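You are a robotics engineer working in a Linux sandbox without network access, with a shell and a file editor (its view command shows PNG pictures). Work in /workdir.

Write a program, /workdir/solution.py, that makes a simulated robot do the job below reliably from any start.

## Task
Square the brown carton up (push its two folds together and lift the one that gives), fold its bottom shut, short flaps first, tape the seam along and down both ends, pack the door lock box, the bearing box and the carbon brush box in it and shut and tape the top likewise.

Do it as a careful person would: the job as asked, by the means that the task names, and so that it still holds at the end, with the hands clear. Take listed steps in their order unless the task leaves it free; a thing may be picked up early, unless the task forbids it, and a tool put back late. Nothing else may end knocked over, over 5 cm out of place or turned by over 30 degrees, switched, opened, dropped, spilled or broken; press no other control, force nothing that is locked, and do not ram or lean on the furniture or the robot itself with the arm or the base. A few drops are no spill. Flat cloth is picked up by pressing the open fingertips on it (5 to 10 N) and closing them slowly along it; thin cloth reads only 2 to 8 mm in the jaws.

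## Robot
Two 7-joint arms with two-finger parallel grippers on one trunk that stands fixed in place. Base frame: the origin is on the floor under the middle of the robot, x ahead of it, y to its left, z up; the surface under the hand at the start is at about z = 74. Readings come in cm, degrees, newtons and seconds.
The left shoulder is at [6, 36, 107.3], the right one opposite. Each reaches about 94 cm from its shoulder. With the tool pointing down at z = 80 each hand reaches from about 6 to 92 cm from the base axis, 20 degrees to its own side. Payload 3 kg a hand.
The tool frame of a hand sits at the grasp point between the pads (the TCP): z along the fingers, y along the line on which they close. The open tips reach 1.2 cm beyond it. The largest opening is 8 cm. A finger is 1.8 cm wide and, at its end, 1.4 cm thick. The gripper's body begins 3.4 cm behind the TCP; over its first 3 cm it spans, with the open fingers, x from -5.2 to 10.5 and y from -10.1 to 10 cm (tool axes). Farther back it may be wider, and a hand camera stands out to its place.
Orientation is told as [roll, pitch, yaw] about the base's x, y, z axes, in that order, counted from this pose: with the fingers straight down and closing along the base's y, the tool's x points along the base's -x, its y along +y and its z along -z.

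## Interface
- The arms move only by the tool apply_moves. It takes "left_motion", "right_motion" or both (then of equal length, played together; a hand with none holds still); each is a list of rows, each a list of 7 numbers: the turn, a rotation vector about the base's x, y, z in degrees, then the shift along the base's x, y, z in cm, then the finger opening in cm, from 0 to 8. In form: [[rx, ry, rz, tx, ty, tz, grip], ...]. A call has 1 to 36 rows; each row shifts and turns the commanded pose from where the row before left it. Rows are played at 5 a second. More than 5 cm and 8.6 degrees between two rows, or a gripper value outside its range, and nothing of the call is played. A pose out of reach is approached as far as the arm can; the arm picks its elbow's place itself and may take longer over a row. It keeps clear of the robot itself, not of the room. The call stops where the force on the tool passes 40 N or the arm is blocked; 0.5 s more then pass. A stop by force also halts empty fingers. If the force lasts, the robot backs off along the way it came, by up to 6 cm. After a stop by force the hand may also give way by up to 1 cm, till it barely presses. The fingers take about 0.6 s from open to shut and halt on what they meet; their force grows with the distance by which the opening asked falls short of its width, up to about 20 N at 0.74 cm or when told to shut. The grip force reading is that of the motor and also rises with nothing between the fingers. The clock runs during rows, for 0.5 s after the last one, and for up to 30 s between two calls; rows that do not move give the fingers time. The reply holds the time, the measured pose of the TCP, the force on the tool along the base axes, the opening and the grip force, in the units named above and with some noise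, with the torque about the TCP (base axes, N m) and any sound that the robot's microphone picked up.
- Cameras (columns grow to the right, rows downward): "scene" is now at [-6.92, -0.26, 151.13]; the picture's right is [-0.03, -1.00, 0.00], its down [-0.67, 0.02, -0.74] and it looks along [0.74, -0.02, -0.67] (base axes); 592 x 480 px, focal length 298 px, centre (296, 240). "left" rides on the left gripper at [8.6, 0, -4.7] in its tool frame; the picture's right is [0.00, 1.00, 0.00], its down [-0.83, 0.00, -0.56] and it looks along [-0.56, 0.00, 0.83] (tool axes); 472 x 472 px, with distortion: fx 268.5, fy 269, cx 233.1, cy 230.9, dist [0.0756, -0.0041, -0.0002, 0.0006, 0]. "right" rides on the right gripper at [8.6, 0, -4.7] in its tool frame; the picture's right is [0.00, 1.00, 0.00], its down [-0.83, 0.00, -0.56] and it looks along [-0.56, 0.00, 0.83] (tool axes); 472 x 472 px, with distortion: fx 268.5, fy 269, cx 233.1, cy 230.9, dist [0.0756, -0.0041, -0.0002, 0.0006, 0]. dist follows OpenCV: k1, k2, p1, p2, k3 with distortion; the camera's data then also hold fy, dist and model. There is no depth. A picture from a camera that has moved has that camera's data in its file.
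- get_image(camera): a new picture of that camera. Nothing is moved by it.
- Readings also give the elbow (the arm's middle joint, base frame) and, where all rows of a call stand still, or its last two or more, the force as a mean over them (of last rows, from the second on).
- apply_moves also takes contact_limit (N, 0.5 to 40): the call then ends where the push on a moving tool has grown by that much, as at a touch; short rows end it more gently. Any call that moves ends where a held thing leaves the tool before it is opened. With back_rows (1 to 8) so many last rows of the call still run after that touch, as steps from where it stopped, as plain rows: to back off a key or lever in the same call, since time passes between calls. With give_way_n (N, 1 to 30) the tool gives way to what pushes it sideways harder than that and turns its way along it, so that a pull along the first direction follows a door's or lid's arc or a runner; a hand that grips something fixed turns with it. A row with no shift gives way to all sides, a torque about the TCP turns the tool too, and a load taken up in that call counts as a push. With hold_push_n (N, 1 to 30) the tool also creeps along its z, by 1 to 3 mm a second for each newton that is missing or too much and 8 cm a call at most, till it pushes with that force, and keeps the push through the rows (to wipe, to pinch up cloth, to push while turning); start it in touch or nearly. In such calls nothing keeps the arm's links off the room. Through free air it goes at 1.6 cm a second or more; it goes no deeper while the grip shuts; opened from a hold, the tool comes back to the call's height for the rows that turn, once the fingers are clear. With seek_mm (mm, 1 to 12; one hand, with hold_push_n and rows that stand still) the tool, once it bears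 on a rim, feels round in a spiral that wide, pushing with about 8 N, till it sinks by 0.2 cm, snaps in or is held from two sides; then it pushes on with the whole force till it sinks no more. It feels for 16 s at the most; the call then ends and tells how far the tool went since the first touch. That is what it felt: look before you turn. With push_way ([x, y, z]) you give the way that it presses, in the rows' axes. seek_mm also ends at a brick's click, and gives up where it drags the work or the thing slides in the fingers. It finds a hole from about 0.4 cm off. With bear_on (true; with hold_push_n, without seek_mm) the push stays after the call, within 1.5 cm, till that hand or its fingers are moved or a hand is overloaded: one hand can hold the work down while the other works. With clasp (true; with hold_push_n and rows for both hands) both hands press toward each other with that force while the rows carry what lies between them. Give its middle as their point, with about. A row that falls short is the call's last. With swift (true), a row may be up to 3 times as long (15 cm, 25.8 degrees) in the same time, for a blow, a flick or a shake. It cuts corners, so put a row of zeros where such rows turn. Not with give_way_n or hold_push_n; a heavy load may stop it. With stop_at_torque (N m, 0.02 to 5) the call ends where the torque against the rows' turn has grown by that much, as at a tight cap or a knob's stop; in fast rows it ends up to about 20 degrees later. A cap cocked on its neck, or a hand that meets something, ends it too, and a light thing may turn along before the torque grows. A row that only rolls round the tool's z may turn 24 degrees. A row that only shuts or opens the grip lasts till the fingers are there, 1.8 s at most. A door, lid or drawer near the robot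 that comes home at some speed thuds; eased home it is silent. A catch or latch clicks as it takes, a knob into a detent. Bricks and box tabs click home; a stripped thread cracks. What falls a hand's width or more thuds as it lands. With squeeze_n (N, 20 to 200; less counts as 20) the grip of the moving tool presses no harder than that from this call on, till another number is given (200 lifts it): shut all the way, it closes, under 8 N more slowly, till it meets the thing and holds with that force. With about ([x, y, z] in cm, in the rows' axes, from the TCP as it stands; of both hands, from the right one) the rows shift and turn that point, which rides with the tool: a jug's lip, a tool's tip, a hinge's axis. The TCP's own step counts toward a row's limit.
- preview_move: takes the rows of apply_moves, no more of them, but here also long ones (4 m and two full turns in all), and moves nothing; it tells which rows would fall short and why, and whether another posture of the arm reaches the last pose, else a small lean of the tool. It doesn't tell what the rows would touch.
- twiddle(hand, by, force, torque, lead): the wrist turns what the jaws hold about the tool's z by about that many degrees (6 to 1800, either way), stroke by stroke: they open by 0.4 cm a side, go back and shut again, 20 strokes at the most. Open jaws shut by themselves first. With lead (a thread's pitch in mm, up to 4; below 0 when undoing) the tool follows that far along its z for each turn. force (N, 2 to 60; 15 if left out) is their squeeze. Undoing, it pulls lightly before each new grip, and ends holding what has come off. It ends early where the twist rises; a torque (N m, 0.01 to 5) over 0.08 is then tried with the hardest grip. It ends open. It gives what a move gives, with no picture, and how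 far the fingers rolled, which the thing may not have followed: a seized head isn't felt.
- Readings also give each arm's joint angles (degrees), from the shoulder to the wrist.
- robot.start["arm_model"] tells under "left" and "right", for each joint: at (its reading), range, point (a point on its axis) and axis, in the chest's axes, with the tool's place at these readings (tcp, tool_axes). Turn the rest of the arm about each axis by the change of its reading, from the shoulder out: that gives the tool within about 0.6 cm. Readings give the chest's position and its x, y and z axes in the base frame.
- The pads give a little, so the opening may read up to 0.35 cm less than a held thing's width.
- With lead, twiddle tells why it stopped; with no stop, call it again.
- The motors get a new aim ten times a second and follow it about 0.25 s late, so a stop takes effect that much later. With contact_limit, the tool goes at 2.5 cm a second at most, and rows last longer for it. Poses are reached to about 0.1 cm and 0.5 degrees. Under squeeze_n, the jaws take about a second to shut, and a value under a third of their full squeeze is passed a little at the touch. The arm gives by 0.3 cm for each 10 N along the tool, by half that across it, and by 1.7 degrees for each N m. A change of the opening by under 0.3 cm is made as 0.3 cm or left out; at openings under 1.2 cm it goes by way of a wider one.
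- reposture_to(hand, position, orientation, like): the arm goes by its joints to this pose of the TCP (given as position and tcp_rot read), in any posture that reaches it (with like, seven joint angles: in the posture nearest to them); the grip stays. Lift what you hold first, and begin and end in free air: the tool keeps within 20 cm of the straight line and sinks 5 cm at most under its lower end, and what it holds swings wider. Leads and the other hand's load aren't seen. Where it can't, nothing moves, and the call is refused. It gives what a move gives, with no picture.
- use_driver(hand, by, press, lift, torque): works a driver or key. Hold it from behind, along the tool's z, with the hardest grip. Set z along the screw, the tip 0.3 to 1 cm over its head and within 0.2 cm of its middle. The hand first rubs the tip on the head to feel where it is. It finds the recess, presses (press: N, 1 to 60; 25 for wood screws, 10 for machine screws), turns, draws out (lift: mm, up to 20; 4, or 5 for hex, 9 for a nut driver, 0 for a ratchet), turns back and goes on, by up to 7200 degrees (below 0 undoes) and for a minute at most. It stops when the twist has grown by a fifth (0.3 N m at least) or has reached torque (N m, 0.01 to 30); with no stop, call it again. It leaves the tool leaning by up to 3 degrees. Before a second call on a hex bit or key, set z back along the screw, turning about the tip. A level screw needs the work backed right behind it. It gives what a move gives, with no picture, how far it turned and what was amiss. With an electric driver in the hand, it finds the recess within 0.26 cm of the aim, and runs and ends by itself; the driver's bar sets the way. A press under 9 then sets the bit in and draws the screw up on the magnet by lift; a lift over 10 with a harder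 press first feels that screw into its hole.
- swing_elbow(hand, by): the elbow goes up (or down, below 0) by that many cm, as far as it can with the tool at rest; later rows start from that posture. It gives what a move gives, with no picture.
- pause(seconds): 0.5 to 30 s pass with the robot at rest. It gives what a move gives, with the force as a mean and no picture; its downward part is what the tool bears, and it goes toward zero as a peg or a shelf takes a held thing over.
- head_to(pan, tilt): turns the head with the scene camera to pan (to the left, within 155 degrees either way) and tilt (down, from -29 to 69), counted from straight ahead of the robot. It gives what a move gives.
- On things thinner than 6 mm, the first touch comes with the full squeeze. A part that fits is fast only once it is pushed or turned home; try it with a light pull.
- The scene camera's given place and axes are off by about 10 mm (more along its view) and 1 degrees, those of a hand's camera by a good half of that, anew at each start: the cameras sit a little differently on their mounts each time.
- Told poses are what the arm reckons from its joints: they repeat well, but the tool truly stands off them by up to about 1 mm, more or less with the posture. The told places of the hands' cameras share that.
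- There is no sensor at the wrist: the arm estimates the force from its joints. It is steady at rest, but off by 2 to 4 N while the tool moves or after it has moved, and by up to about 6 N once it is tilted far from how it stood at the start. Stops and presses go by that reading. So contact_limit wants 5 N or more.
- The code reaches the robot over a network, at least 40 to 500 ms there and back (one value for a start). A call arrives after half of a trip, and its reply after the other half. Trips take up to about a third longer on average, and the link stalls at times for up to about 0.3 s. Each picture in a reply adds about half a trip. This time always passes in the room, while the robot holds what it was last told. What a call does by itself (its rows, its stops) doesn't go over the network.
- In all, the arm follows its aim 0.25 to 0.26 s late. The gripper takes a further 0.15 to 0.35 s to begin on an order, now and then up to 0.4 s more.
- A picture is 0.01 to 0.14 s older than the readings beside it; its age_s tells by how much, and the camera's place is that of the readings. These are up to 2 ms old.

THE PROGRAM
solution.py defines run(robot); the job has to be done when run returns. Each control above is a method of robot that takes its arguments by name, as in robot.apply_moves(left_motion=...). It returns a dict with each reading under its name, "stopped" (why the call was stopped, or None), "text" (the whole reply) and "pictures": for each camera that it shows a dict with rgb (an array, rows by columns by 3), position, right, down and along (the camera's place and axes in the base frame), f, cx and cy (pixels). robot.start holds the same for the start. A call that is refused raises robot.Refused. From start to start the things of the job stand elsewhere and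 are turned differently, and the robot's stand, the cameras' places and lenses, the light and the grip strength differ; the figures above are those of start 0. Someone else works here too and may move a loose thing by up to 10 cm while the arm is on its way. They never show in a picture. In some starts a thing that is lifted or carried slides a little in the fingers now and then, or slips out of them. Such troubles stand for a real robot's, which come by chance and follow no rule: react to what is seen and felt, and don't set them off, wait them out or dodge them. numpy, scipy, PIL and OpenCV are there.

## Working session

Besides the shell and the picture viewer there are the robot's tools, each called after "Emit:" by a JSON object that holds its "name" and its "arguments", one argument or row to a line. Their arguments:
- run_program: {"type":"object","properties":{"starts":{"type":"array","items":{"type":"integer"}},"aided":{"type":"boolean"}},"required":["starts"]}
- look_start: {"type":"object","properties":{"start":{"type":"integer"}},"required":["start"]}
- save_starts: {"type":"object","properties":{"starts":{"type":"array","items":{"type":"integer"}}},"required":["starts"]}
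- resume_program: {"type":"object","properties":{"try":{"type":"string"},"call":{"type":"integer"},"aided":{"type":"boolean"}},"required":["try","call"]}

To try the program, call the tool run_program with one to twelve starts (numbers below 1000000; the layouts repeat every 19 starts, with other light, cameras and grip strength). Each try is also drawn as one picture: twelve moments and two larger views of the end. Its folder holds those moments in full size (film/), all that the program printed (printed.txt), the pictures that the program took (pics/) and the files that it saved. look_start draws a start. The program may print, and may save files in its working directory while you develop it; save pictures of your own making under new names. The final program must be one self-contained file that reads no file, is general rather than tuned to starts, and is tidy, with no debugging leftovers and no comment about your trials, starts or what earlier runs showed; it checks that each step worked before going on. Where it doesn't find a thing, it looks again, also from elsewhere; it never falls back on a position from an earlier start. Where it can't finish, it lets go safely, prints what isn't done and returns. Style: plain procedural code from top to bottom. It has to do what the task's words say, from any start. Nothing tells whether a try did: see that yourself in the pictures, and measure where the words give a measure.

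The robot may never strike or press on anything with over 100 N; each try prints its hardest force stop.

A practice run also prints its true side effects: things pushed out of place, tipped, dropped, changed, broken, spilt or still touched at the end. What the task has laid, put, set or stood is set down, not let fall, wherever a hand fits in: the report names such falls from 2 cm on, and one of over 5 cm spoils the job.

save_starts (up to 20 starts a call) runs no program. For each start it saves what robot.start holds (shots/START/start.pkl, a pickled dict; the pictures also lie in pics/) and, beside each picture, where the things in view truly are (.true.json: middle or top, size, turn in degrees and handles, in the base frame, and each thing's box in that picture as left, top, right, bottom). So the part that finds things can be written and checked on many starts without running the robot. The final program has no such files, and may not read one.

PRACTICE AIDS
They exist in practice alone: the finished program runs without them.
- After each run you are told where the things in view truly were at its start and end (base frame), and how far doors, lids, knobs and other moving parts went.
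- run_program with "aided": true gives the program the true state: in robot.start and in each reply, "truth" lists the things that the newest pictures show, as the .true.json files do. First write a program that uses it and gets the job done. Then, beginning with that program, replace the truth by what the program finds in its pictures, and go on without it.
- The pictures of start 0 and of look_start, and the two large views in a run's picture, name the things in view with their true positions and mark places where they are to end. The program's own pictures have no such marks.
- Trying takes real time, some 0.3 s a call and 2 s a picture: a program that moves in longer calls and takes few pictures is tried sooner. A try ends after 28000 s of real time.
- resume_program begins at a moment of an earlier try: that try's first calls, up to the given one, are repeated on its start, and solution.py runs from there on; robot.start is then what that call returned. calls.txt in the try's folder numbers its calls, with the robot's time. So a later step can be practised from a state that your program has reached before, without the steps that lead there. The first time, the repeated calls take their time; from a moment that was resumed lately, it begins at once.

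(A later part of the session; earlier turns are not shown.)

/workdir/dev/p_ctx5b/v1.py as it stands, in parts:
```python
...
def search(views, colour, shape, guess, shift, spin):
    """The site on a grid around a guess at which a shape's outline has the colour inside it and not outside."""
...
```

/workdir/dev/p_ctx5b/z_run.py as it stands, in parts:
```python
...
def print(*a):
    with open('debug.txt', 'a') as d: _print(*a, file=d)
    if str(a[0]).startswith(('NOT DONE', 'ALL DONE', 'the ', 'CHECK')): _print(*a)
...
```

```bash
cd /workdir; cat runs/074_start140/printed.txt; cut -c1-220 runs/074_start140/debug.txt | tail -70
```

```text
the bearing box slipped from the fingers
the tape gun is not to be seen
NOT DONE: tape the top - Trouble('the roll of tape is not to be seen') | line ['tape_shut:1324', 'return_gun:1206', 'find_roll:618']
      c391 apply t910.3 | l [57.4, -6.0, 85.9] F[-4, 4, 20] w6.88 | r [54.1, -19.9, 113.9] F[0, 1, 0] w7.96  
      c392 apply t911.9 | l [57.4, -6.0, 85.9] F[-3, 3, 20] w6.88 | r [54.2, -20.0, 113.9] F[0, 1, 0] w7.96  
  see fit carton [64.  -6.1] -0.9 share 0.70 [ 0  0 -1 -1 -2] moved [ 0.  -0.1]  
      c394 apply t915.8 | l [57.4, -6.0, 85.9] F[-4, 4, 20] w6.9 | r [74.9, -54.7, 104.4] F[1, 0, 0] w7.96  
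  see find tape gun [ 78.4 -58.2] 22.0 share 0.90 [] moved [-0.1  0.2]  
  see find tape gun [ 78.3 -58.4] 22.9 share 0.62 [] moved [-0.3  0.1]  
      c396 apply t919.9 | l [57.4, -6.0, 85.9] F[-3, 4, 20] w6.9 | r [78.4, -58.2, 84.9] F[1, 0, 1] w4.96  
  see still_at tape gun [ 78.3 -58.5] 22.4 share 0.91 [] moved [-0.1 -0.3]  
      c398 apply t921.6 | l [57.4, -6.0, 85.9] F[-3, 3, 19] w6.9 | r [78.4, -58.2, 79.0] F[1, -1, 0] w4.96  
      c399 apply t923.5 | l [57.4, -6.0, 85.9] F[-3, 3, 20] w6.92 | r [78.5, -58.2, 76.0] F[1, 1, 0] w4.96  
      c400 apply t925.7 | l [57.4, -6.0, 85.9] F[-3, 3, 20] w6.92 | r [78.5, -58.2, 76.0] F[2, 0, 1] w2.2  
      c401 pause t927.0 | l [57.4, -6.0, 85.9] F[-2, 3, 19] w6.92 | r [78.5, -58.2, 76.0] F[-1, 1, 3] w2.18  
      c403 apply t929.2 | l [57.4, -6.0, 85.9] F[-3, 3, 20] w6.92 | r [78.4, -58.2, 80.4] F[1, 1, -4] w2.18  
  seat tape gun 0.734 0.998
      c405 apply t931.6 | l [57.4, -6.0, 85.9] F[-3, 3, 20] w6.92 | r [66.0, -58.2, 83.1] F[0, 0, -5] w2.18  
      c406 apply t932.5 | l [57.4, -6.0, 85.9] F[-3, 3, 20] w6.92 | r [66.0, -58.2, 83.0] F[0, 1, -4] w2.18  
      c407 apply t936.6 | l [57.4, -6.0, 85.9] F[-3, 3, 20] w6.92 | r [63.8, -30.1, 107.7] F[0, 0, -5] w2.18  
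      c408 apply t939.3 | l [57.4, -6.0, 86.3] F[-1, 2, 7] w7.0 | r [76.6, -15.2, 106.6] F[0, 1, -1] w0.0  stopped in row 7 (right hand): the held thing left the tool; the commanded pose is now the measured one
a held thing slipped from the fingers
      c409 apply t941.4 | l [54.7, -5.9, 97.9] F[-3, 3, -2] w7.0 | r [76.7, -15.2, 106.5] F[0, 0, -1] w0.0  
      c410 apply t945.2 | l [44.1, 34.9, 108.0] F[-1, 1, 0] w8.0 | r [76.7, -15.2, 106.6] F[-1, 1, -2] w0.0  
      c411 apply t949.9 | l [44.1, 34.9, 108.0] F[-1, 1, 2] w8.0 | r [73.8, -15.1, 104.5] F[0, 1, 0] w7.96  
  see find tape gun [90.9 -7.2] -106.0 share 0.25 [] moved [14.2  8. ]  
  see find tape gun [89.6 -9.7] 109.5 share 0.33 [] moved [12.9  5.5]  
      c413 apply t952.8 | l [44.1, 34.9, 108.0] F[-1, 1, 1] w8.0 | r [71.5, -15.9, 110.0] F[0, 0, 0] w7.96  
  see find tape gun [93.5 -5. ] -86.3 share 0.46 [] moved [16.9 10.2]  
  see find tape gun [94.2 -7.9] -87.5 share 0.47 [] moved [17.6  7.2]  
      c415 apply t957.2 | l [44.1, 35.0, 108.0] F[0, 1, 0] w8.0 | r [73.6, -2.4, 109.7] F[0, 1, 0] w7.96  
  see find tape gun [93.7 -7.7] -86.5 share 0.63 [] moved [ 0.1 -2.7]  
  see find tape gun [93.5 -7.6] -82.6 share 0.57 [] moved [-0.1 -2.6]  
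      c417 apply t962.9 | l [44.1, 34.9, 108.0] F[-1, 1, 0] w8.0 | r [80.1, -25.9, 109.7] F[0, 1, -1] w7.96  
  see find tape gun [93.   7.8] 93.3 share 0.34 [] moved [-0.7 15.5]  
  see find tape gun [94.2 -7.5] -87.9 share 0.71 [] moved [0.5 0.1]  
      c419 apply t968.6 | l [44.1, 34.9, 108.0] F[-1, 1, 0] w8.0 | r [89.9, -15.5, 87.2] F[0, 0, -1] w1.02  
      c420 apply t970.0 | l [44.1, 35.0, 108.0] F[-1, 1, 0] w8.0 | r [89.9, -15.5, 82.2] F[0, 1, 0] w1.02  
      c421 apply t972.4 | l [44.1, 35.0, 108.0] F[-1, 1, 0] w8.0 | r [89.8, -15.5, 81.3] F[0, 1, 1] w1.04  stopped in row 8 (right hand): the force on the tool changed by as much as was asked; the commanded pose now lies
      c422 apply t980.3 | l [44.1, 35.0, 108.0] F[-1, 2, 0] w8.0 | r [70.6, -51.8, 80.7] F[2, 4, 6] w1.04  
      c423 apply t982.1 | l [44.1, 35.0, 108.0] F[-1, 2, 0] w8.0 | r [67.9, -57.0, 80.7] F[3, 3, 7] w1.04  
      c424 apply t983.5 | l [44.1, 34.9, 108.0] F[-1, 1, 0] w8.0 | r [67.8, -57.1, 85.4] F[0, 0, 1] w1.02  
      c425 apply t986.7 | l [44.1, 35.0, 108.0] F[-1, 2, 0] w8.0 | r [68.7, -49.9, 104.5] F[1, 0, -1] w7.96  
  see find tape gun [ 71.2 -46.4] -73.1 share 0.58 [] moved [-0.8  2.6]  
  see find tape gun [ 71.1 -46. ] -73.0 share 0.58 [] moved [-0.9  3. ]  
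      c427 apply t989.6 | l [44.1, 35.0, 108.0] F[0, 1, 0] w8.0 | r [65.7, -46.7, 109.9] F[1, 1, -1] w7.96  
  see find tape gun [ 71.1 -46.2] -74.0 share 0.61 [] moved [-0.1  0.2]  
  see find tape gun [ 71.2 -46. ] -72.8 share 0.70 [] moved [0.  0.4]  
      c429 apply t996.2 | l [44.1, 35.0, 108.0] F[-1, 2, -1] w8.0 | r [68.4, -37.0, 85.1] F[0, 1, 0] w5.96  
      c430 apply t997.3 | l [44.1, 35.0, 108.0] F[-1, 2, -1] w8.0 | r [68.3, -37.0, 79.1] F[1, 0, 0] w5.96  
      c431 apply t999.3 | l [44.1, 35.0, 108.0] F[0, 2, -1] w8.0 | r [68.3, -37.0, 76.1] F[0, -1, 0] w5.96  
      c432 apply t1001.2 | l [44.1, 35.0, 108.0] F[0, 2, -1] w8.0 | r [68.3, -37.0, 76.1] F[0, -1, 0] w2.18  
      c433 pause t1002.5 | l [44.1, 35.0, 108.0] F[0, 2, -1] w8.0 | r [68.3, -37.0, 76.1] F[0, -1, 0] w2.18  
      c434 apply t1003.9 | l [44.1, 35.0, 108.0] F[-1, 2, -1] w8.0 | r [68.3, -37.0, 76.2] F[0, 0, 0] w2.2  
      c435 apply t1010.9 | l [44.1, 35.0, 108.0] F[-1, 1, 0] w8.0 | r [66.3, -54.7, 107.1] F[0, 0, 0] w1.0  stopped in row 30 (right hand): the held thing left the tool; the commanded pose is now the measured one
a held thing slipped from the fingers
      c436 apply t1011.9 | l [44.1, 35.0, 108.0] F[-1, 1, 0] w8.0 | r [66.2, -54.7, 107.2] F[0, 0, -1] w0.0 thud, thud 
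      c437 apply t1015.0 | l [44.1, 35.0, 108.0] F[-1, 1, 0] w8.0 | r [66.2, -54.7, 119.1] F[0, 1, 0] w5.04  
      c438 apply t1019.8 | l [44.1, 35.0, 108.0] F[-1, 2, 0] w8.0 | r [75.8, -55.4, 104.5] F[0, 0, 1] w8.0  
      c440 apply t1022.7 | l [44.1, 35.0, 108.0] F[-1, 2, 0] w8.0 | r [73.4, -54.8, 110.0] F[0, 0, 0] w8.0  
      c442 apply t1026.8 | l [44.1, 35.0, 108.0] F[-1, 2, 0] w8.0 | r [73.7, -49.6, 115.4] F[2, 0, 0] w8.0  
      c444 apply t1032.4 | l [44.1, 35.0, 108.0] F[0, 2, 1] w8.0 | r [71.0, -59.6, 115.4] F[1, 1, -1] w8.0  
      c446 apply t1037.2 | l [44.1, 35.0, 108.0] F[0, 3, 1] w8.0 | r [68.8, -53.4, 120.9] F[2, -1, 0] w8.0  
      c448 apply t1042.8 | l [44.1, 35.0, 108.0] F[0, 2, 1] w8.0 | r [74.6, -55.2, 107.2] F[1, -1, 0] w8.0  
the tape gun is not to be seen
      c450 apply t1046.5 | l [44.1, 35.0, 108.0] F[0, 3, 0] w8.0 | r [71.7, -51.1, 114.4] F[1, 0, 0] w8.0  
      c452 apply t1049.8 | l [44.1, 35.0, 108.0] F[-1, 2, 0] w8.0 | r [68.8, -60.8, 114.2] F[0, 1, -1] w8.0  
  see find_roll tape [100.4 -35.9] -80.9 share 0.09 [] moved [21.8 22.6]  
  see find_roll tape [102.9 -38. ] 181.7 share 0.01 [] moved [24.3 20.5]  
  see find_roll tape [ 95.5 -37.4] 9.4 share 0.11 [] moved [16.9 21.1]  
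NOT DONE: tape the top - Trouble('the roll of tape is not to be seen') | line ['tape_shut:1324', 'return_gun:1206', 'find_roll:618']
trouble t1050 | l [44.1, 35.0, 108.0] F[-1, 2, 0] w8.0 q[37, -35, -32, 146, -19, 66, 18] | r [68.8, -60.8, 114.2] F[0, 1, -1] w8.0 q[-51, 27, 40, 78, -17, 82, -25] 
   gun None
```

View /workdir/runs/074_start140/film.png

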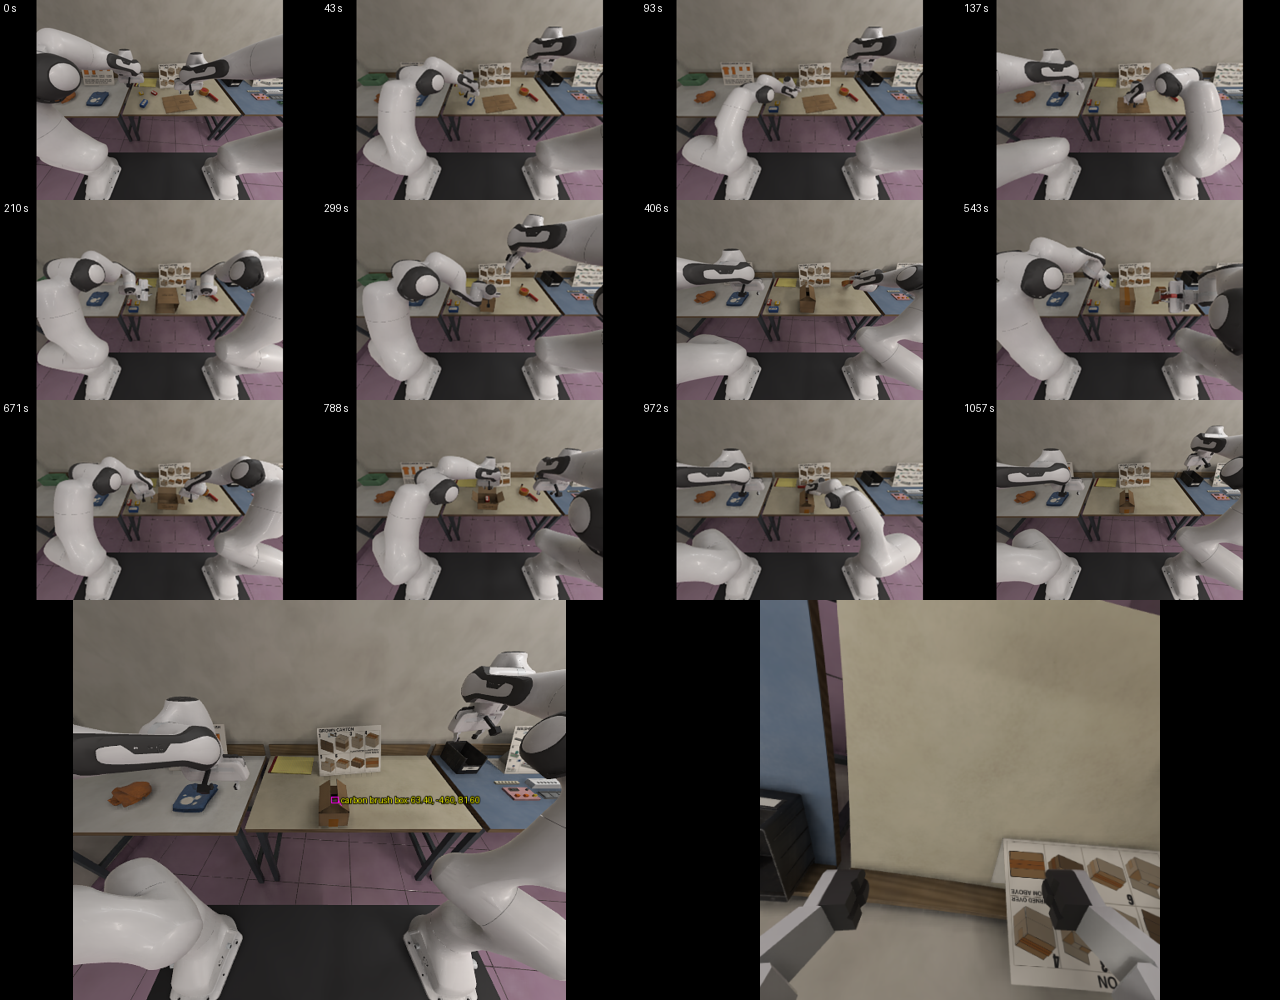

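```bash
cd /workdir; cat runs/074_start139/printed.txt; cut -c1-200 runs/074_start139/debug.txt | sed -n 1,140p | grep -n "" | sed -n 40,140p
```

```text
the carton is not seen in the shape that it should have
the carbon brush box slipped from the fingers
ALL DONE 1053.5
40:  see find bearing box [82.5 -0.7] -98.8 share 0.64 [] moved [-1.7  0.7]  
41:  see find bearing box [82.5 -0.7] -98.8 share 0.64 [] moved [-1.7  0.7]  
42:      c41 apply t84.9 | l [74.4, 3.5, 81.4] F[0, 0, 0] w0.92 | r [57.9, -38.6, 115.6] F[1, -1, 0] w8.0  
43:      c42 apply t87.0 | l [84.4, -1.3, 81.5] F[0, -2, 0] w0.92 | r [57.9, -38.6, 115.6] F[1, -1, 0] w8.0  
44:      c43 apply t88.3 | l [84.4, -1.3, 78.5] F[1, 1, -1] w0.92 | r [57.9, -38.6, 115.6] F[1, -1, 0] w8.0  
45:      c44 apply t90.8 | l [84.4, -1.3, 77.5] F[0, -2, 1] w0.92 | r [57.9, -38.6, 115.6] F[1, -1, 0] w8.0  stopped in row 8 (left hand): the force on the tool changed by as much as was asked; the comma
46:      c45 apply t95.2 | l [74.5, 3.5, 77.5] F[2, 0, 6] w0.92 | r [57.9, -38.6, 115.6] F[1, -1, 0] w8.0  
47:      c46 apply t96.7 | l [74.4, 3.7, 81.9] F[1, -1, -1] w0.92 | r [57.9, -38.6, 115.6] F[1, -1, 0] w8.0  
48:      c47 apply t99.4 | l [69.9, 5.6, 95.6] F[2, 1, 0] w8.0 | r [57.9, -38.6, 115.6] F[1, -2, -1] w8.0  
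49:  see find bearing box [74.4  3.7] -13.3 share 0.99 [] moved [0.2 0. ]  
50:  see find bearing box [72.8  4.1] 76.6 share 0.63 [] moved [-1.4  0.5]  
51:  see find bearing box [72.8  4.1] 76.6 share 0.63 [] moved [-1.4  0.5]  
52:      c49 apply t102.3 | l [74.4, 3.7, 83.6] F[0, -1, -1] w8.0 | r [57.9, -38.6, 115.6] F[1, -2, 0] w8.0  
53:  see still_at bearing box [74.4  3.6] -13.4 share 0.96 [] moved [ 0.  -0.1]  
54:      c51 apply t104.4 | l [74.4, 3.7, 78.7] F[0, 0, 0] w8.0 | r [57.9, -38.6, 115.6] F[0, -1, 0] w8.0  
55:      c52 apply t106.5 | l [74.4, 3.7, 75.7] F[0, -1, 0] w8.0 | r [57.9, -38.6, 115.6] F[0, -1, 0] w8.0  
56:      c53 apply t108.6 | l [74.4, 3.7, 75.7] F[0, -1, 0] w5.17 | r [57.9, -38.6, 115.6] F[1, -1, 0] w8.0  
57:      c55 apply t111.1 | l [74.4, 3.7, 80.2] F[1, 1, -1] w5.17 | r [57.9, -38.6, 115.6] F[1, -1, 0] w8.0  
58:  seat bearing box 0.134 0.992
59:      c57 apply t114.6 | l [82.0, 27.9, 80.4] F[0, 1, -2] w5.17 | r [57.9, -38.6, 115.6] F[0, -2, 0] w8.0  
60:      c58 apply t118.2 | l [82.1, 28.0, 75.7] F[1, -1, 0] w5.17 | r [57.9, -38.6, 115.6] F[0, -1, 0] w8.0  stopped in row 12 (left hand): the force on the tool changed by as much as was asked; the com
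61:      c59 apply t121.3 | l [82.0, 28.0, 87.7] F[0, 0, 0] w6.97 | r [57.9, -38.6, 115.6] F[0, -2, 0] w8.0  
62:      c60 apply t125.0 | l [44.0, 34.9, 108.0] F[0, -1, 0] w7.98 | r [57.9, -38.6, 115.6] F[0, -1, 1] w8.0  
63:# 2 square the carton up call 60 t 125.0
64:      c61 apply t127.5 | l [44.0, 34.9, 108.0] F[2, -2, 0] w7.98 | r [68.2, -31.6, 108.1] F[-1, -2, 1] w8.0  
65:  see find carton [ 78.1 -24.2] -13.2 share 1.00 [] moved [-0.1  0. ]  
66:      c63 apply t131.2 | l [44.0, 34.9, 108.0] F[1, -1, 0] w7.98 | r [75.5, -30.9, 81.3] F[0, -1, 0] w8.0  
67:      c64 apply t132.5 | l [44.0, 34.9, 108.0] F[1, -1, 0] w7.98 | r [75.5, -30.9, 77.3] F[0, -1, 2] w8.0  
68:      c65 apply t134.7 | l [44.0, 34.9, 108.0] F[1, -1, 0] w7.98 | r [75.6, -30.9, 76.6] F[-1, -1, 2] w8.0  stopped in row 6 (right hand): the force on the tool changed by as much as was asked; the co
69:      c66 apply t139.0 | l [44.0, 34.9, 108.0] F[0, -1, 0] w7.98 | r [70.0, -12.9, 76.5] F[1, -6, 8] w8.0  
70:      c67 apply t140.5 | l [44.1, 34.9, 108.0] F[2, -1, 0] w7.98 | r [70.0, -13.0, 81.2] F[-1, -2, 0] w8.0  
71:      c68 apply t143.6 | l [44.0, 34.9, 108.0] F[-1, 0, 0] w7.98 | r [63.0, -15.9, 108.1] F[0, -1, 1] w8.0  
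72:  see find carton [73.8 -7.7] -13.3 share 0.98 [] moved [ 2.8 -1.7]  
73:      c70 apply t147.7 | l [44.0, 34.9, 108.0] F[-1, -1, 0] w7.98 | r [71.3, -14.2, 81.1] F[-1, -1, 0] w8.0  
74:      c71 apply t149.0 | l [44.0, 34.9, 108.0] F[0, 0, -1] w7.98 | r [71.3, -14.2, 77.1] F[0, -2, 2] w8.0  
75:      c72 apply t151.1 | l [44.0, 34.9, 108.0] F[0, 0, -1] w7.98 | r [71.4, -14.2, 76.5] F[-1, -2, 2] w8.0  stopped in row 6 (right hand): the force on the tool changed by as much as was asked; the co
76:      c73 apply t153.8 | l [44.0, 34.9, 108.0] F[0, 0, -1] w7.98 | r [70.0, -13.1, 76.5] F[3, -3, 6] w8.0  
77:      c74 apply t155.3 | l [44.0, 34.9, 108.0] F[1, -1, -1] w7.98 | r [70.0, -13.0, 81.2] F[0, -2, -2] w8.0  
78:      c75 apply t158.4 | l [44.0, 34.9, 108.0] F[1, 1, 0] w7.98 | r [63.0, -15.9, 108.1] F[-1, -1, 1] w8.0  
79:  see find carton [71.8 -6.3] -4.7 share 1.00 [] moved [ 0.8 -0.3]  
80:      c77 apply t164.7 | l [72.8, 6.1, 81.5] F[0, 0, 0] w0.0 | r [69.7, -32.4, 81.4] F[0, -2, 0] w0.0  
81:  see still_at carton [71.9 -6.2] -5.3 share 0.44 [] moved [0.1 0.1]  
82:      c79 apply t167.2 | l [72.8, 6.1, 75.5] F[0, 0, -2] w0.0 | r [69.7, -32.5, 75.4] F[-1, -3, 0] w0.0  
83:      c80 apply t169.0 | l [72.8, 4.6, 75.5] F[0, -1, 0] w0.0 | r [69.8, -31.0, 75.4] F[1, -4, 3] w0.0  
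84:      c81 apply t173.1 | l [73.0, 4.6, 75.6] F[2, 25, 4] w0.0 | r [69.9, -30.9, 76.5] F[-3, -28, 3] w0.0  
85:squeezed t173 | l [73.0, 4.6, 75.6] F[2, 25, 4] w0.0 q[18, 59, 10, 75, -8, 46, -67] | r [69.9, -30.9, 76.5] F[-3, -28, 3] w0.0 q[13, 43, -8, 104, 2, 34, 101] 
86:      c82 apply t178.6 | l [73.1, 6.0, 75.5] F[2, 29, 2] w0.0 | r [70.5, -27.7, 86.2] F[-3, -37, 11] w0.0  
87:lifted t179 | l [73.1, 6.0, 75.5] F[2, 29, 2] w0.0 q[16, 58, 10, 76, -8, 45, -67] | r [70.5, -27.7, 86.2] F[-3, -37, 11] w0.0 q[16, 33, -8, 104, 0, 44, 105] 
88:      c83 apply t181.8 | l [72.7, 4.3, 75.5] F[0, 0, 1] w0.0 | r [69.7, -33.0, 79.2] F[-1, 0, 0] w0.0  
89:      c84 apply t184.1 | l [72.9, 7.7, 89.6] F[0, 0, -1] w0.0 | r [69.5, -34.0, 89.2] F[0, -2, 2] w0.0  
90:released t184 | l [72.9, 7.7, 89.6] F[0, 0, -1] w0.0 q[12, 43, 12, 83, -6, 54, -70] | r [69.5, -34.0, 89.2] F[0, -2, 2] w0.0 q[11, 28, -9, 108, 1, 45, 97] 
91:      c85 apply t190.5 | l [72.9, 7.1, 85.6] F[2, 0, 2] w0.0 | r [70.0, -29.5, 85.8] F[-1, -3, 1] w4.49  
92:      c86 apply t193.8 | l [72.7, 4.8, 75.8] F[1, 0, 1] w0.0 | r [70.1, -27.8, 80.0] F[-1, -3, 0] w4.49  
93:      c87 apply t200.3 | l [72.7, 4.8, 75.8] F[0, 0, 2] w0.0 | r [71.1, -15.4, 87.6] F[-1, -4, -1] w4.49  
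94:80 t200 | l [72.7, 4.8, 75.8] F[0, 0, 2] w0.0 q[11, 60, 8, 78, 60, 51, 56] | r [71.1, -15.4, 87.6] F[-1, -4, -1] w4.49 q[-4, 36, 21, 102, 11, 38, 9] 
95:      c88 apply t202.8 | l [73.6, 16.0, 97.6] F[1, 0, 1] w0.0 | r [71.1, -15.3, 87.5] F[-1, -2, 0] w4.49  
96:alone t203 | l [73.6, 16.0, 97.6] F[1, 0, 1] w0.0 q[4, 35, 2, 90, 54, 67, 64] | r [71.1, -15.3, 87.5] F[-1, -2, 0] w4.49 q[-4, 36, 21, 102, 11, 38, 9] 
97:      c89 apply t205.1 | l [73.6, 16.0, 97.6] F[1, 0, 0] w0.0 | r [71.4, -11.3, 87.4] F[-1, -4, 2] w4.49  
98:100 t205 | l [73.6, 16.0, 97.6] F[1, 0, 0] w0.0 q[4, 35, 2, 90, 55, 67, 64] | r [71.4, -11.3, 87.4] F[-1, -4, 2] w4.49 q[0, 39, 20, 98, 10, 38, 13] 
99:      c90 apply t208.8 | l [73.6, 15.9, 97.6] F[1, 0, 2] w0.0 | r [72.0, -3.8, 84.6] F[-1, -3, 1] w4.49  
100:over t209 | l [73.6, 15.9, 97.6] F[1, 0, 2] w0.0 q[4, 35, 2, 90, 55, 67, 64] | r [72.0, -3.8, 84.6] F[-1, -3, 1] w4.49 q[8, 46, 19, 89, 7, 37, 20] 
101:      c91 apply t214.7 | l [73.7, 16.0, 97.6] F[1, 0, 2] w0.0 | r [71.0, -16.7, 97.0] F[-1, -2, 0] w4.49  
102:      c92 apply t220.6 | l [62.1, 7.7, 120.8] F[1, -1, 0] w8.0 | r [62.1, -20.2, 120.7] F[0, -1, -2] w8.0  
103:  see fit carton [63.9 -6.8] -2.7 share 0.36 [ 0  1  0  0 -6] moved [-8.  -0.5]  
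104:      c95 apply t224.3 | l [56.5, 6.6, 124.8] F[-1, -1, 0] w8.0 | r [56.4, -19.2, 124.8] F[1, 0, 1] w8.0  
105:  see fit carton [62.5 -9.2] -2.7 share 0.28 [0 1 0 0 0] moved [-9.4 -2.9]  
106:      c98 apply t228.5 | l [63.9, 15.3, 129.0] F[0, 0, 0] w8.0 | r [64.0, -27.8, 128.9] F[1, -1, 0] w8.0  
107:  see fit carton [71.5 -7.2] -5.1 share 0.37 [ 2  1 20  0 -4] moved [-0.4 -0.9]  
108:the carton is not seen in the shape that it should have
109:      c101 apply t233.1 | l [63.9, 15.3, 128.9] F[-1, 0, -1] w8.0 | r [63.3, -16.1, 108.1] F[1, -1, 0] w8.0  
110:  see find carton [71.7 -7. ] -4.6 share 1.00 [] moved [-0.1 -0.7]  
111:      c103 apply t239.4 | l [72.8, 5.4, 81.4] F[1, -1, -1] w0.0 | r [69.6, -33.4, 81.4] F[0, -1, 0] w0.0  
112:  see still_at carton [71.8 -6.9] -5.2 share 0.44 [] moved [0.1 0.2]  
113:      c105 apply t242.1 | l [72.7, 5.4, 75.4] F[1, -2, 0] w0.0 | r [69.6, -33.3, 75.4] F[-2, -2, 3] w0.0  
114:      c106 apply t243.8 | l [72.6, 3.9, 75.4] F[0, 0, 0] w0.0 | r [69.7, -31.9, 75.4] F[0, -4, 2] w0.0  
115:      c107 apply t248.0 | l [72.9, 3.8, 75.4] F[0, 24, 3] w0.0 | r [69.8, -31.7, 76.6] F[-3, -29, 0] w0.0  
116:squeezed t248 | l [72.9, 3.8, 75.4] F[0, 24, 3] w0.0 q[20, 60, 8, 73, -5, 46, -67] | r [69.8, -31.7, 76.6] F[-3, -29, 0] w0.0 q[2, 43, 2, 104, -11, 35, 108] 
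117:      c108 apply t253.5 | l [72.6, 4.1, 75.3] F[2, 6, -1] w0.0 | r [70.2, -26.9, 85.9] F[0, -10, 5] w0.0  
118:lifted t254 | l [72.6, 4.1, 75.3] F[2, 6, -1] w0.0 q[19, 59, 8, 75, -5, 45, -68] | r [70.2, -26.9, 85.9] F[0, -10, 5] w0.0 q[5, 33, 4, 104, -9, 44, 110] 
119:      c109 apply t256.8 | l [72.5, 3.6, 75.4] F[1, -1, 1] w0.0 | r [69.6, -33.9, 79.2] F[0, 0, 1] w0.0  
120:      c110 apply t258.9 | l [72.8, 6.8, 89.3] F[0, 0, -1] w0.0 | r [69.4, -34.9, 89.1] F[2, -2, -1] w0.0  
121:released t259 | l [72.8, 6.8, 89.3] F[0, 0, -1] w0.0 q[16, 43, 9, 82, -2, 54, -71] | r [69.4, -34.9, 89.1] F[2, -2, -1] w0.0 q[-1, 28, 4, 108, -8, 45, 102] 
122:      c111 apply t265.2 | l [72.8, 6.2, 85.5] F[0, 0, 1] w0.0 | r [69.9, -30.4, 85.8] F[0, -2, 0] w4.46  
123:      c112 apply t268.5 | l [72.6, 4.0, 75.8] F[2, 1, 2] w0.0 | r [70.0, -28.7, 79.9] F[-1, -3, 2] w4.46  
124:      c113 apply t275.5 | l [72.8, 4.9, 76.0] F[2, 12, 4] w0.0 | r [71.1, -16.4, 89.0] F[-8, -10, 28] w4.88  
125:80 t276 | l [72.8, 4.9, 76.0] F[2, 12, 4] w0.0 q[13, 60, 5, 78, 63, 51, 55] | r [71.1, -16.4, 89.0] F[-8, -10, 28] w4.88 q[-18, 39, 35, 103, -1, 38, 15] 
126:      c114 apply t278.8 | l [73.5, 15.2, 97.5] F[1, 0, 2] w0.0 | r [71.2, -16.4, 89.0] F[-7, -8, 27] w4.9  
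127:alone t279 | l [73.5, 15.2, 97.5] F[1, 0, 2] w0.0 q[6, 35, 1, 90, 55, 67, 64] | r [71.2, -16.4, 89.0] F[-7, -8, 27] w4.9 q[-18, 39, 35, 103, -1, 38, 15] 
128:      c115 apply t281.1 | l [73.6, 15.2, 97.5] F[1, 0, 2] w0.0 | r [71.5, -11.9, 88.5] F[-1, -1, 18] w4.75  
129:100 t281 | l [73.6, 15.2, 97.5] F[1, 0, 2] w0.0 q[6, 35, 1, 90, 55, 67, 64] | r [71.5, -11.9, 88.5] F[-1, -1, 18] w4.75 q[-12, 41, 33, 99, -2, 38, 20] 
130:      c116 apply t284.8 | l [73.6, 15.2, 97.5] F[1, 0, 1] w0.0 | r [72.0, -4.9, 85.1] F[-3, -7, 9] w4.51  
131:over t285 | l [73.6, 15.2, 97.5] F[1, 0, 1] w0.0 q[6, 35, 1, 90, 55, 67, 64] | r [72.0, -4.9, 85.1] F[-3, -7, 9] w4.51 q[-2, 48, 29, 91, -5, 37, 26] 
132:      c117 apply t290.7 | l [73.6, 15.2, 97.4] F[0, -1, 1] w0.0 | r [70.9, -17.6, 96.9] F[0, -2, -3] w4.53  
133:      c118 apply t297.4 | l [61.9, 7.1, 120.8] F[2, -1, 0] w7.95 | r [61.9, -21.0, 120.8] F[0, -3, -1] w8.0  
134:  see fit carton [72.  -6.7] -4.1 share 0.80 [ 4  2  5  5 -6] moved [0.3 0.4]  
135:# 3 stand it bottom up call 120 t 297.4
136:      c121 apply t304.4 | l [73.3, 8.6, 93.9] F[2, 0, 3] w5.96 | r [71.1, -22.0, 93.9] F[-2, -4, -1] w6.0  
137:      c122 apply t306.5 | l [73.2, 5.9, 83.9] F[1, 0, 2] w5.96 | r [71.3, -19.3, 83.9] F[-2, -3, -1] w6.0  
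138:      c123 apply t308.4 | l [73.1, 5.1, 84.0] F[0, 8, 5] w5.94 | r [71.5, -18.4, 84.0] F[-4, -12, 3] w6.04  
139:clasped t308 | l [73.1, 5.1, 84.0] F[0, 8, 5] w5.94 q[5, 50, 12, 94, 99, 53, -16] | r [71.5, -18.4, 84.0] F[-4, -12, 3] w6.04 q[-30, 51, 39, 106, 87, 42, -24] 
140:      c124 apply t310.5 | l [73.1, 5.1, 91.8] F[2, 7, -1] w5.96 | r [71.4, -18.4, 91.8] F[-2, -12, 0] w6.04  
```

```bash
cd /workdir; python - <<'E'
import glob,re
rows=[]
for d in sorted(glob.glob('runs/0[5-7]*_start*/debug.txt')):
    t=open(d).read().splitlines()
    s=int(re.search(r'start(\d+)',d).group(1))
    sq=[l for l in t if l.startswith('squeezed')]; lf=[l for l in t if l.startswith('lifted')]
    for a,b in zip(sq,lf):
        f=lambda l:re.findall(r'([lr]) \[([^\]]*)\] F\[([^\]]*)\]',l)
        A,B=f(a),f(b)
        rows.append((s%19,d[5:17],A[0][1],A[0][2],A[1][1],A[1][2],'|',B[0][2],B[1][2]))
for r in sorted(rows): print(*r,sep='  ')
E
```

```text
0  058_start114  69.6, -3.7, 75.4  -2, 27, 5  69.3, -39.4, 76.8  0, -29, 0  |  -1, 8, 0  0, -8, 2
0  073_start133  68.8, -4.7, 75.4  -4, 32, 6  70.1, -40.3, 76.9  1, -30, 1  |  -2, 8, 2  -1, -5, 4
0  074_start152  69.9, -4.0, 75.5  -4, 30, 3  69.0, -39.7, 76.8  -3, -30, -1  |  -1, 7, -2  -2, -7, 2
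1  074_start134  65.6, 1.2, 75.3  2, 28, 4  63.5, -34.3, 76.7  -3, -29, 4  |  2, 8, -2  0, -8, 4
2  072_start116  65.0, 4.9, 75.4  -2, 32, 5  63.8, -30.7, 76.6  -2, -29, 1  |  1, 10, -1  1, -10, 4
2  073_start135  64.7, 4.6, 75.4  0, 32, 6  64.0, -31.0, 76.6  -1, -34, 3  |  2, 8, 1  1, -8, 6
3  074_start136  64.9, -4.8, 75.4  -4, 30, 7  65.8, -40.4, 76.6  0, -29, 4  |  -1, 8, 0  1, -8, 6
4  074_start137  65.2, 4.2, 75.5  -4, 29, 4  64.3, -31.4, 76.7  1, -28, 3  |  -2, 7, 0  -1, -5, 3
5  074_start138  67.2, 4.3, 75.5  1, 29, 3  63.0, -31.1, 76.5  -4, -29, -1  |  1, 8, -1  -1, -6, 2
6  072_start120  71.6, 4.6, 75.4  -3, 31, 4  71.6, -31.1, 76.6  1, -28, 2  |  0, 10, -2  0, -7, 5
6  074_start139  72.9, 3.8, 75.4  0, 24, 3  69.8, -31.7, 76.6  -3, -29, 0  |  2, 6, -1  0, -10, 5
6  074_start139  73.0, 4.6, 75.6  2, 25, 4  69.9, -30.9, 76.5  -3, -28, 3  |  2, 29, 2  -3, -37, 11
7  074_start140  64.9, 4.6, 75.4  -3, 29, 5  64.6, -31.1, 76.6  -1, -27, 2  |  -1, 9, 0  1, -6, 3
8  074_start141  64.7, 4.9, 75.4  -2, 30, 6  63.6, -30.8, 76.6  -2, -29, 2  |  -1, 7, 0  1, -7, 4
9  074_start142  65.2, 4.6, 75.4  -2, 33, 5  64.3, -31.0, 76.6  -2, -29, 2  |  2, 12, -1  0, -6, 4
10  058_start105  65.2, 4.5, 75.6  -1, 27, 5  63.9, -31.1, 76.6  0, -28, -2  |  2, 7, 0  1, -7, 0
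10  074_start143  64.9, 4.3, 75.4  -2, 28, 5  64.7, -31.3, 76.6  -1, -26, 1  |  1, 8, -3  0, -7, 2
11  058_start106  64.0, 0.8, 75.5  -4, 30, 5  65.1, -34.8, 76.7  2, -29, 2  |  0, 9, 0  0, -8, 4
11  073_start125  63.4, -0.1, 75.4  -6, 30, 3  66.5, -35.5, 76.7  1, -28, 1  |  0, 9, -3  0, -7, 4
12  058_start107  65.5, 7.6, 75.5  1, 34, 5  63.9, -28.0, 76.7  -1, -31, 1  |  2, 10, -3  1, -7, 5
12  073_start126  65.4, 7.5, 75.4  2, 29, 3  63.8, -28.1, 76.6  0, -27, 3  |  2, 8, -2  0, -8, 4
13  058_start108  65.3, 12.2, 75.5  -2, 30, 4  64.2, -23.5, 76.6  -1, -28, 1  |  0, 8, 0  -1, -7, 2
13  073_start127  65.5, 12.1, 75.4  -1, 32, 4  64.0, -23.6, 76.4  -2, -33, 2  |  0, 10, 0  0, -8, 4
14  058_start109  64.6, 0.9, 75.4  -3, 28, 6  64.9, -34.7, 76.6  2, -27, 1  |  -1, 7, -1  1, -7, 3
14  073_start128  64.1, 1.0, 75.4  -3, 30, 6  64.7, -34.6, 76.8  1, -29, 2  |  0, 6, -1  1, -7, 3
15  058_start110  66.1, 4.6, 75.4  2, 29, 3  62.7, -30.8, 76.5  -3, -28, 1  |  2, 8, -3  0, -6, 4
15  073_start129  65.8, 4.6, 75.5  1, 32, 6  62.9, -31.1, 76.6  -3, -31, 3  |  2, 10, 0  -1, -7, 7
16  058_start111  64.0, 1.3, 75.3  -5, 31, 5  64.3, -34.3, 76.6  1, -31, 3  |  -2, 10, -2  0, -7, 5
16  073_start130  64.2, 0.9, 75.4  -2, 30, 5  64.4, -34.7, 76.7  0, -28, 2  |  2, 7, -2  1, -6, 5
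17  058_start112  70.3, 4.7, 75.4  -1, 27, 4  68.4, -30.9, 76.6  -2, -27, 0  |  0, 8, -1  -1, -6, 2
17  073_start131  71.4, 4.3, 75.4  1, 27, 4  67.9, -31.2, 76.6  -2, -27, 0  |  1, 7, 1  -3, -6, 4
18  058_start113  66.4, -4.0, 75.5  -1, 28, 6  63.6, -39.6, 76.8  -2, -28, 2  |  0, 6, 0  1, -4, 3
18  073_start132  64.7, -3.6, 75.4  -3, 30, 6  64.0, -39.2, 76.8  1, -28, 1  |  1, 8, 2  0, -5, 3
```

```bash
cd /workdir; cat runs/074_start142/printed.txt; grep -n "stopped" runs/074_start142/debug.txt | grep -v "as much as was" | cut -c1-260; echo; cat runs/074_start143/printed.txt; grep -n "^#" runs/074_start143/debug.txt
```

```text
ALL DONE 808.9
75:      c72 apply t131.6 | l [64.8, 6.3, 75.4] F[-1, 0, -1] w1.01 | r [64.1, -32.4, 75.5] F[-1, 0, 1] w0.0  stopped in row 5 (left hand): the force on the tool passed its limit at 40 N (the readings are from after the stop); the commanded pose is now the meas
76:stopped in row 5 (left hand): the force on the tool passed its limit at 40 N (the readings are from after the stop); the commanded pose is now the measured one
84:      c80 apply t150.1 | l [64.9, 6.3, 75.4] F[-1, 5, 0] w0.0 | r [64.1, -32.5, 75.4] F[-1, -1, 2] w0.0  stopped in row 5 (left hand): the force on the tool passed its limit at 40 N (the readings are from after the stop); the commanded pose is now the measu
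85:stopped in row 5 (left hand): the force on the tool passed its limit at 40 N (the readings are from after the stop); the commanded pose is now the measured one

the carbon brush box slipped from the fingers
ALL DONE 1139.7
1:# 0 look over the table call 0 t 0.0
9:# 1 make room call 12 t 12.9
68:# 2 square the carton up call 64 t 117.7
102:# 3 stand it bottom up call 91 t 193.9
115:# 4 fold the bottom shut call 102 t 221.8
140:# 5 tape the bottom call 124 t 276.8
367:# 6 turn the carton over call 318 t 701.5
392:# 7 bend the top flaps out call 340 t 758.7
415:# 8 pack the boxes call 362 t 811.7
479:# 9 fold the top shut call 425 t 917.0
522:# 10 tape the top call 462 t 1022.6
580:# 11 put the gun back call 510 t 1131.5
```

```bash
cd /workdir; sed -n 60,95p runs/074_start142/debug.txt | cut -c1-330; grep -n "c7[0-2]\|^7[0-2]" runs/074_start142/calls.txt | cut -c1-300
```

```text
      c58 apply t102.5 | l [74.3, 25.9, 75.7] F[0, 3, 1] w5.19 | r [57.8, -38.5, 115.5] F[-2, 0, 0] w8.0  stopped in row 12 (left hand): the force on the tool changed by as much as was asked; the commanded pose now lies on the row's line, as far along as the tool got
      c59 apply t105.3 | l [74.2, 26.0, 87.7] F[0, 2, 0] w6.98 | r [57.8, -38.5, 115.5] F[-2, 0, -1] w8.0  
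      c60 apply t109.3 | l [44.1, 34.9, 108.0] F[-1, 4, 1] w8.0 | r [57.8, -38.5, 115.5] F[-2, 1, 2] w8.0  
# 2 square the carton up call 60 t 109.3
      c61 apply t111.7 | l [44.1, 35.0, 108.0] F[1, 3, 1] w8.0 | r [59.9, -18.5, 108.1] F[0, 1, 0] w8.0  
  see find carton [68.8 -8.9] -7.7 share 1.00 [] moved [-0.1  0. ]  
      c63 apply t114.7 | l [44.1, 34.9, 108.0] F[-2, 4, 2] w8.0 | r [66.9, -15.7, 81.2] F[-2, 0, 1] w8.0  
      c64 apply t115.7 | l [44.1, 34.9, 108.0] F[0, 4, 1] w8.0 | r [66.9, -15.7, 77.2] F[-3, 0, 0] w8.0  
      c65 apply t117.5 | l [44.1, 34.9, 108.0] F[0, 3, 1] w8.0 | r [66.9, -15.7, 76.4] F[0, 0, 2] w8.0  stopped in row 6 (right hand): the force on the tool changed by as much as was asked; the commanded pose now lies on the row's line, as far along as the tool got
      c66 apply t120.0 | l [44.1, 34.9, 108.0] F[-1, 3, 0] w8.0 | r [63.5, -13.1, 76.4] F[-1, -2, 9] w8.0  
      c67 apply t121.2 | l [44.1, 34.9, 108.0] F[0, 3, 0] w8.0 | r [63.3, -13.0, 80.9] F[-3, 0, 0] w8.0  
      c68 apply t124.0 | l [44.1, 34.9, 108.0] F[1, 2, 1] w8.0 | r [56.3, -16.1, 108.1] F[-1, 2, 0] w8.0  
  see find carton [64.7 -6.2] -1.1 share 0.99 [] moved [ 0.4 -0.2]  
      c70 apply t129.6 | l [64.9, 6.3, 81.3] F[0, 4, 0] w0.0 | r [64.2, -32.4, 81.4] F[-2, 1, 0] w0.0  
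  see still_at carton [64.4 -6.1] -1.8 share 0.40 [] moved [-0.3  0.1]  
      c72 apply t131.6 | l [64.8, 6.3, 75.4] F[-1, 0, -1] w1.01 | r [64.1, -32.4, 75.5] F[-1, 0, 1] w0.0  stopped in row 5 (left hand): the force on the tool passed its limit at 40 N (the readings are from after the stop); the commanded pose is now the measured one
stopped in row 5 (left hand): the force on the tool passed its limit at 40 N (the readings are from after the stop); the commanded pose is now the measured one
      c73 apply t132.4 | l [64.8, 6.3, 75.4] F[-1, 0, 0] w0.0 | r [64.1, -32.4, 75.5] F[-1, 0, 1] w0.0  
      c74 apply t135.6 | l [64.8, 6.3, 87.4] F[1, 2, 0] w4.95 | r [64.1, -32.4, 75.5] F[-2, 0, 0] w0.0  
      c75 apply t137.7 | l [64.8, 6.3, 87.4] F[0, 2, 1] w4.95 | r [64.1, -32.2, 88.4] F[-1, 1, 0] w0.0  
      c76 apply t142.5 | l [64.8, 6.3, 87.4] F[-1, 3, -1] w4.95 | r [56.8, -16.1, 108.1] F[0, 0, 0] w8.0  
  see find carton [64.7 -6.1] -1.1 share 0.99 [] moved [0. 0.]  
      c78 apply t148.1 | l [65.0, 6.3, 81.4] F[1, 4, 2] w0.0 | r [64.2, -32.4, 81.5] F[-2, 2, 1] w0.0  
  see still_at carton [64.4 -6.1] -1.9 share 0.41 [] moved [-0.3  0.1]  
      c80 apply t150.1 | l [64.9, 6.3, 75.4] F[-1, 5, 0] w0.0 | r [64.1, -32.5, 75.4] F[-1, -1, 2] w0.0  stopped in row 5 (left hand): the force on the tool passed its limit at 40 N (the readings are from after the stop); the commanded pose is now the measured one
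stopped in row 5 (left hand): the force on the tool passed its limit at 40 N (the readings are from after the stop); the commanded pose is now the measured one
      c81 apply t152.1 | l [64.8, 6.6, 88.4] F[-1, 1, 0] w0.0 | r [64.1, -32.5, 75.4] F[0, 0, 2] w0.0  
      c82 apply t154.1 | l [64.9, 6.6, 88.3] F[-1, 1, -2] w0.0 | r [64.1, -32.2, 88.3] F[-1, 0, 0] w0.0  
      c83 apply t159.2 | l [64.9, 6.6, 88.4] F[0, 3, 2] w0.0 | r [56.7, -16.2, 108.2] F[-2, 0, 0] w8.0  
  see find carton [64.7 -6.1] -1.1 share 0.99 [] moved [-0. -0.]  
      c85 apply t164.8 | l [64.9, 6.3, 81.5] F[0, 2, 1] w0.0 | r [64.3, -32.6, 81.4] F[-1, 2, 2] w0.0  
  see still_at carton [64.4 -6.1] -1.9 share 0.40 [] moved [-0.3  0.1]  
      c87 apply t166.6 | l [64.9, 6.3, 75.4] F[0, 2, 0] w0.0 | r [64.3, -32.6, 75.4] F[0, 0, 0] w0.0  
      c88 apply t168.0 | l [64.9, 4.8, 75.4] F[-1, 3, 0] w0.0 | r [64.3, -31.1, 75.3] F[-1, 1, 1] w0.0  
      c89 apply t171.8 | l [65.2, 4.6, 75.4] F[-2, 33, 5] w0.0 | r [64.3, -31.0, 76.6] F[-2, -29, 2] w0.0  
squeezed t172 | l [65.2, 4.6, 75.4] F[-2, 33, 5] w0.0 q[0, 54, 30, 95, -34, 39, -44] | r [64.3, -31.0, 76.6] F[-2, -29, 2] w0.0 q[17, 37, -11, 117, 5, 27, 96] 
70:70 129.6 s apply_moves
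71:71 129.7 s get_image
72:72 131.6 s apply_moves
```

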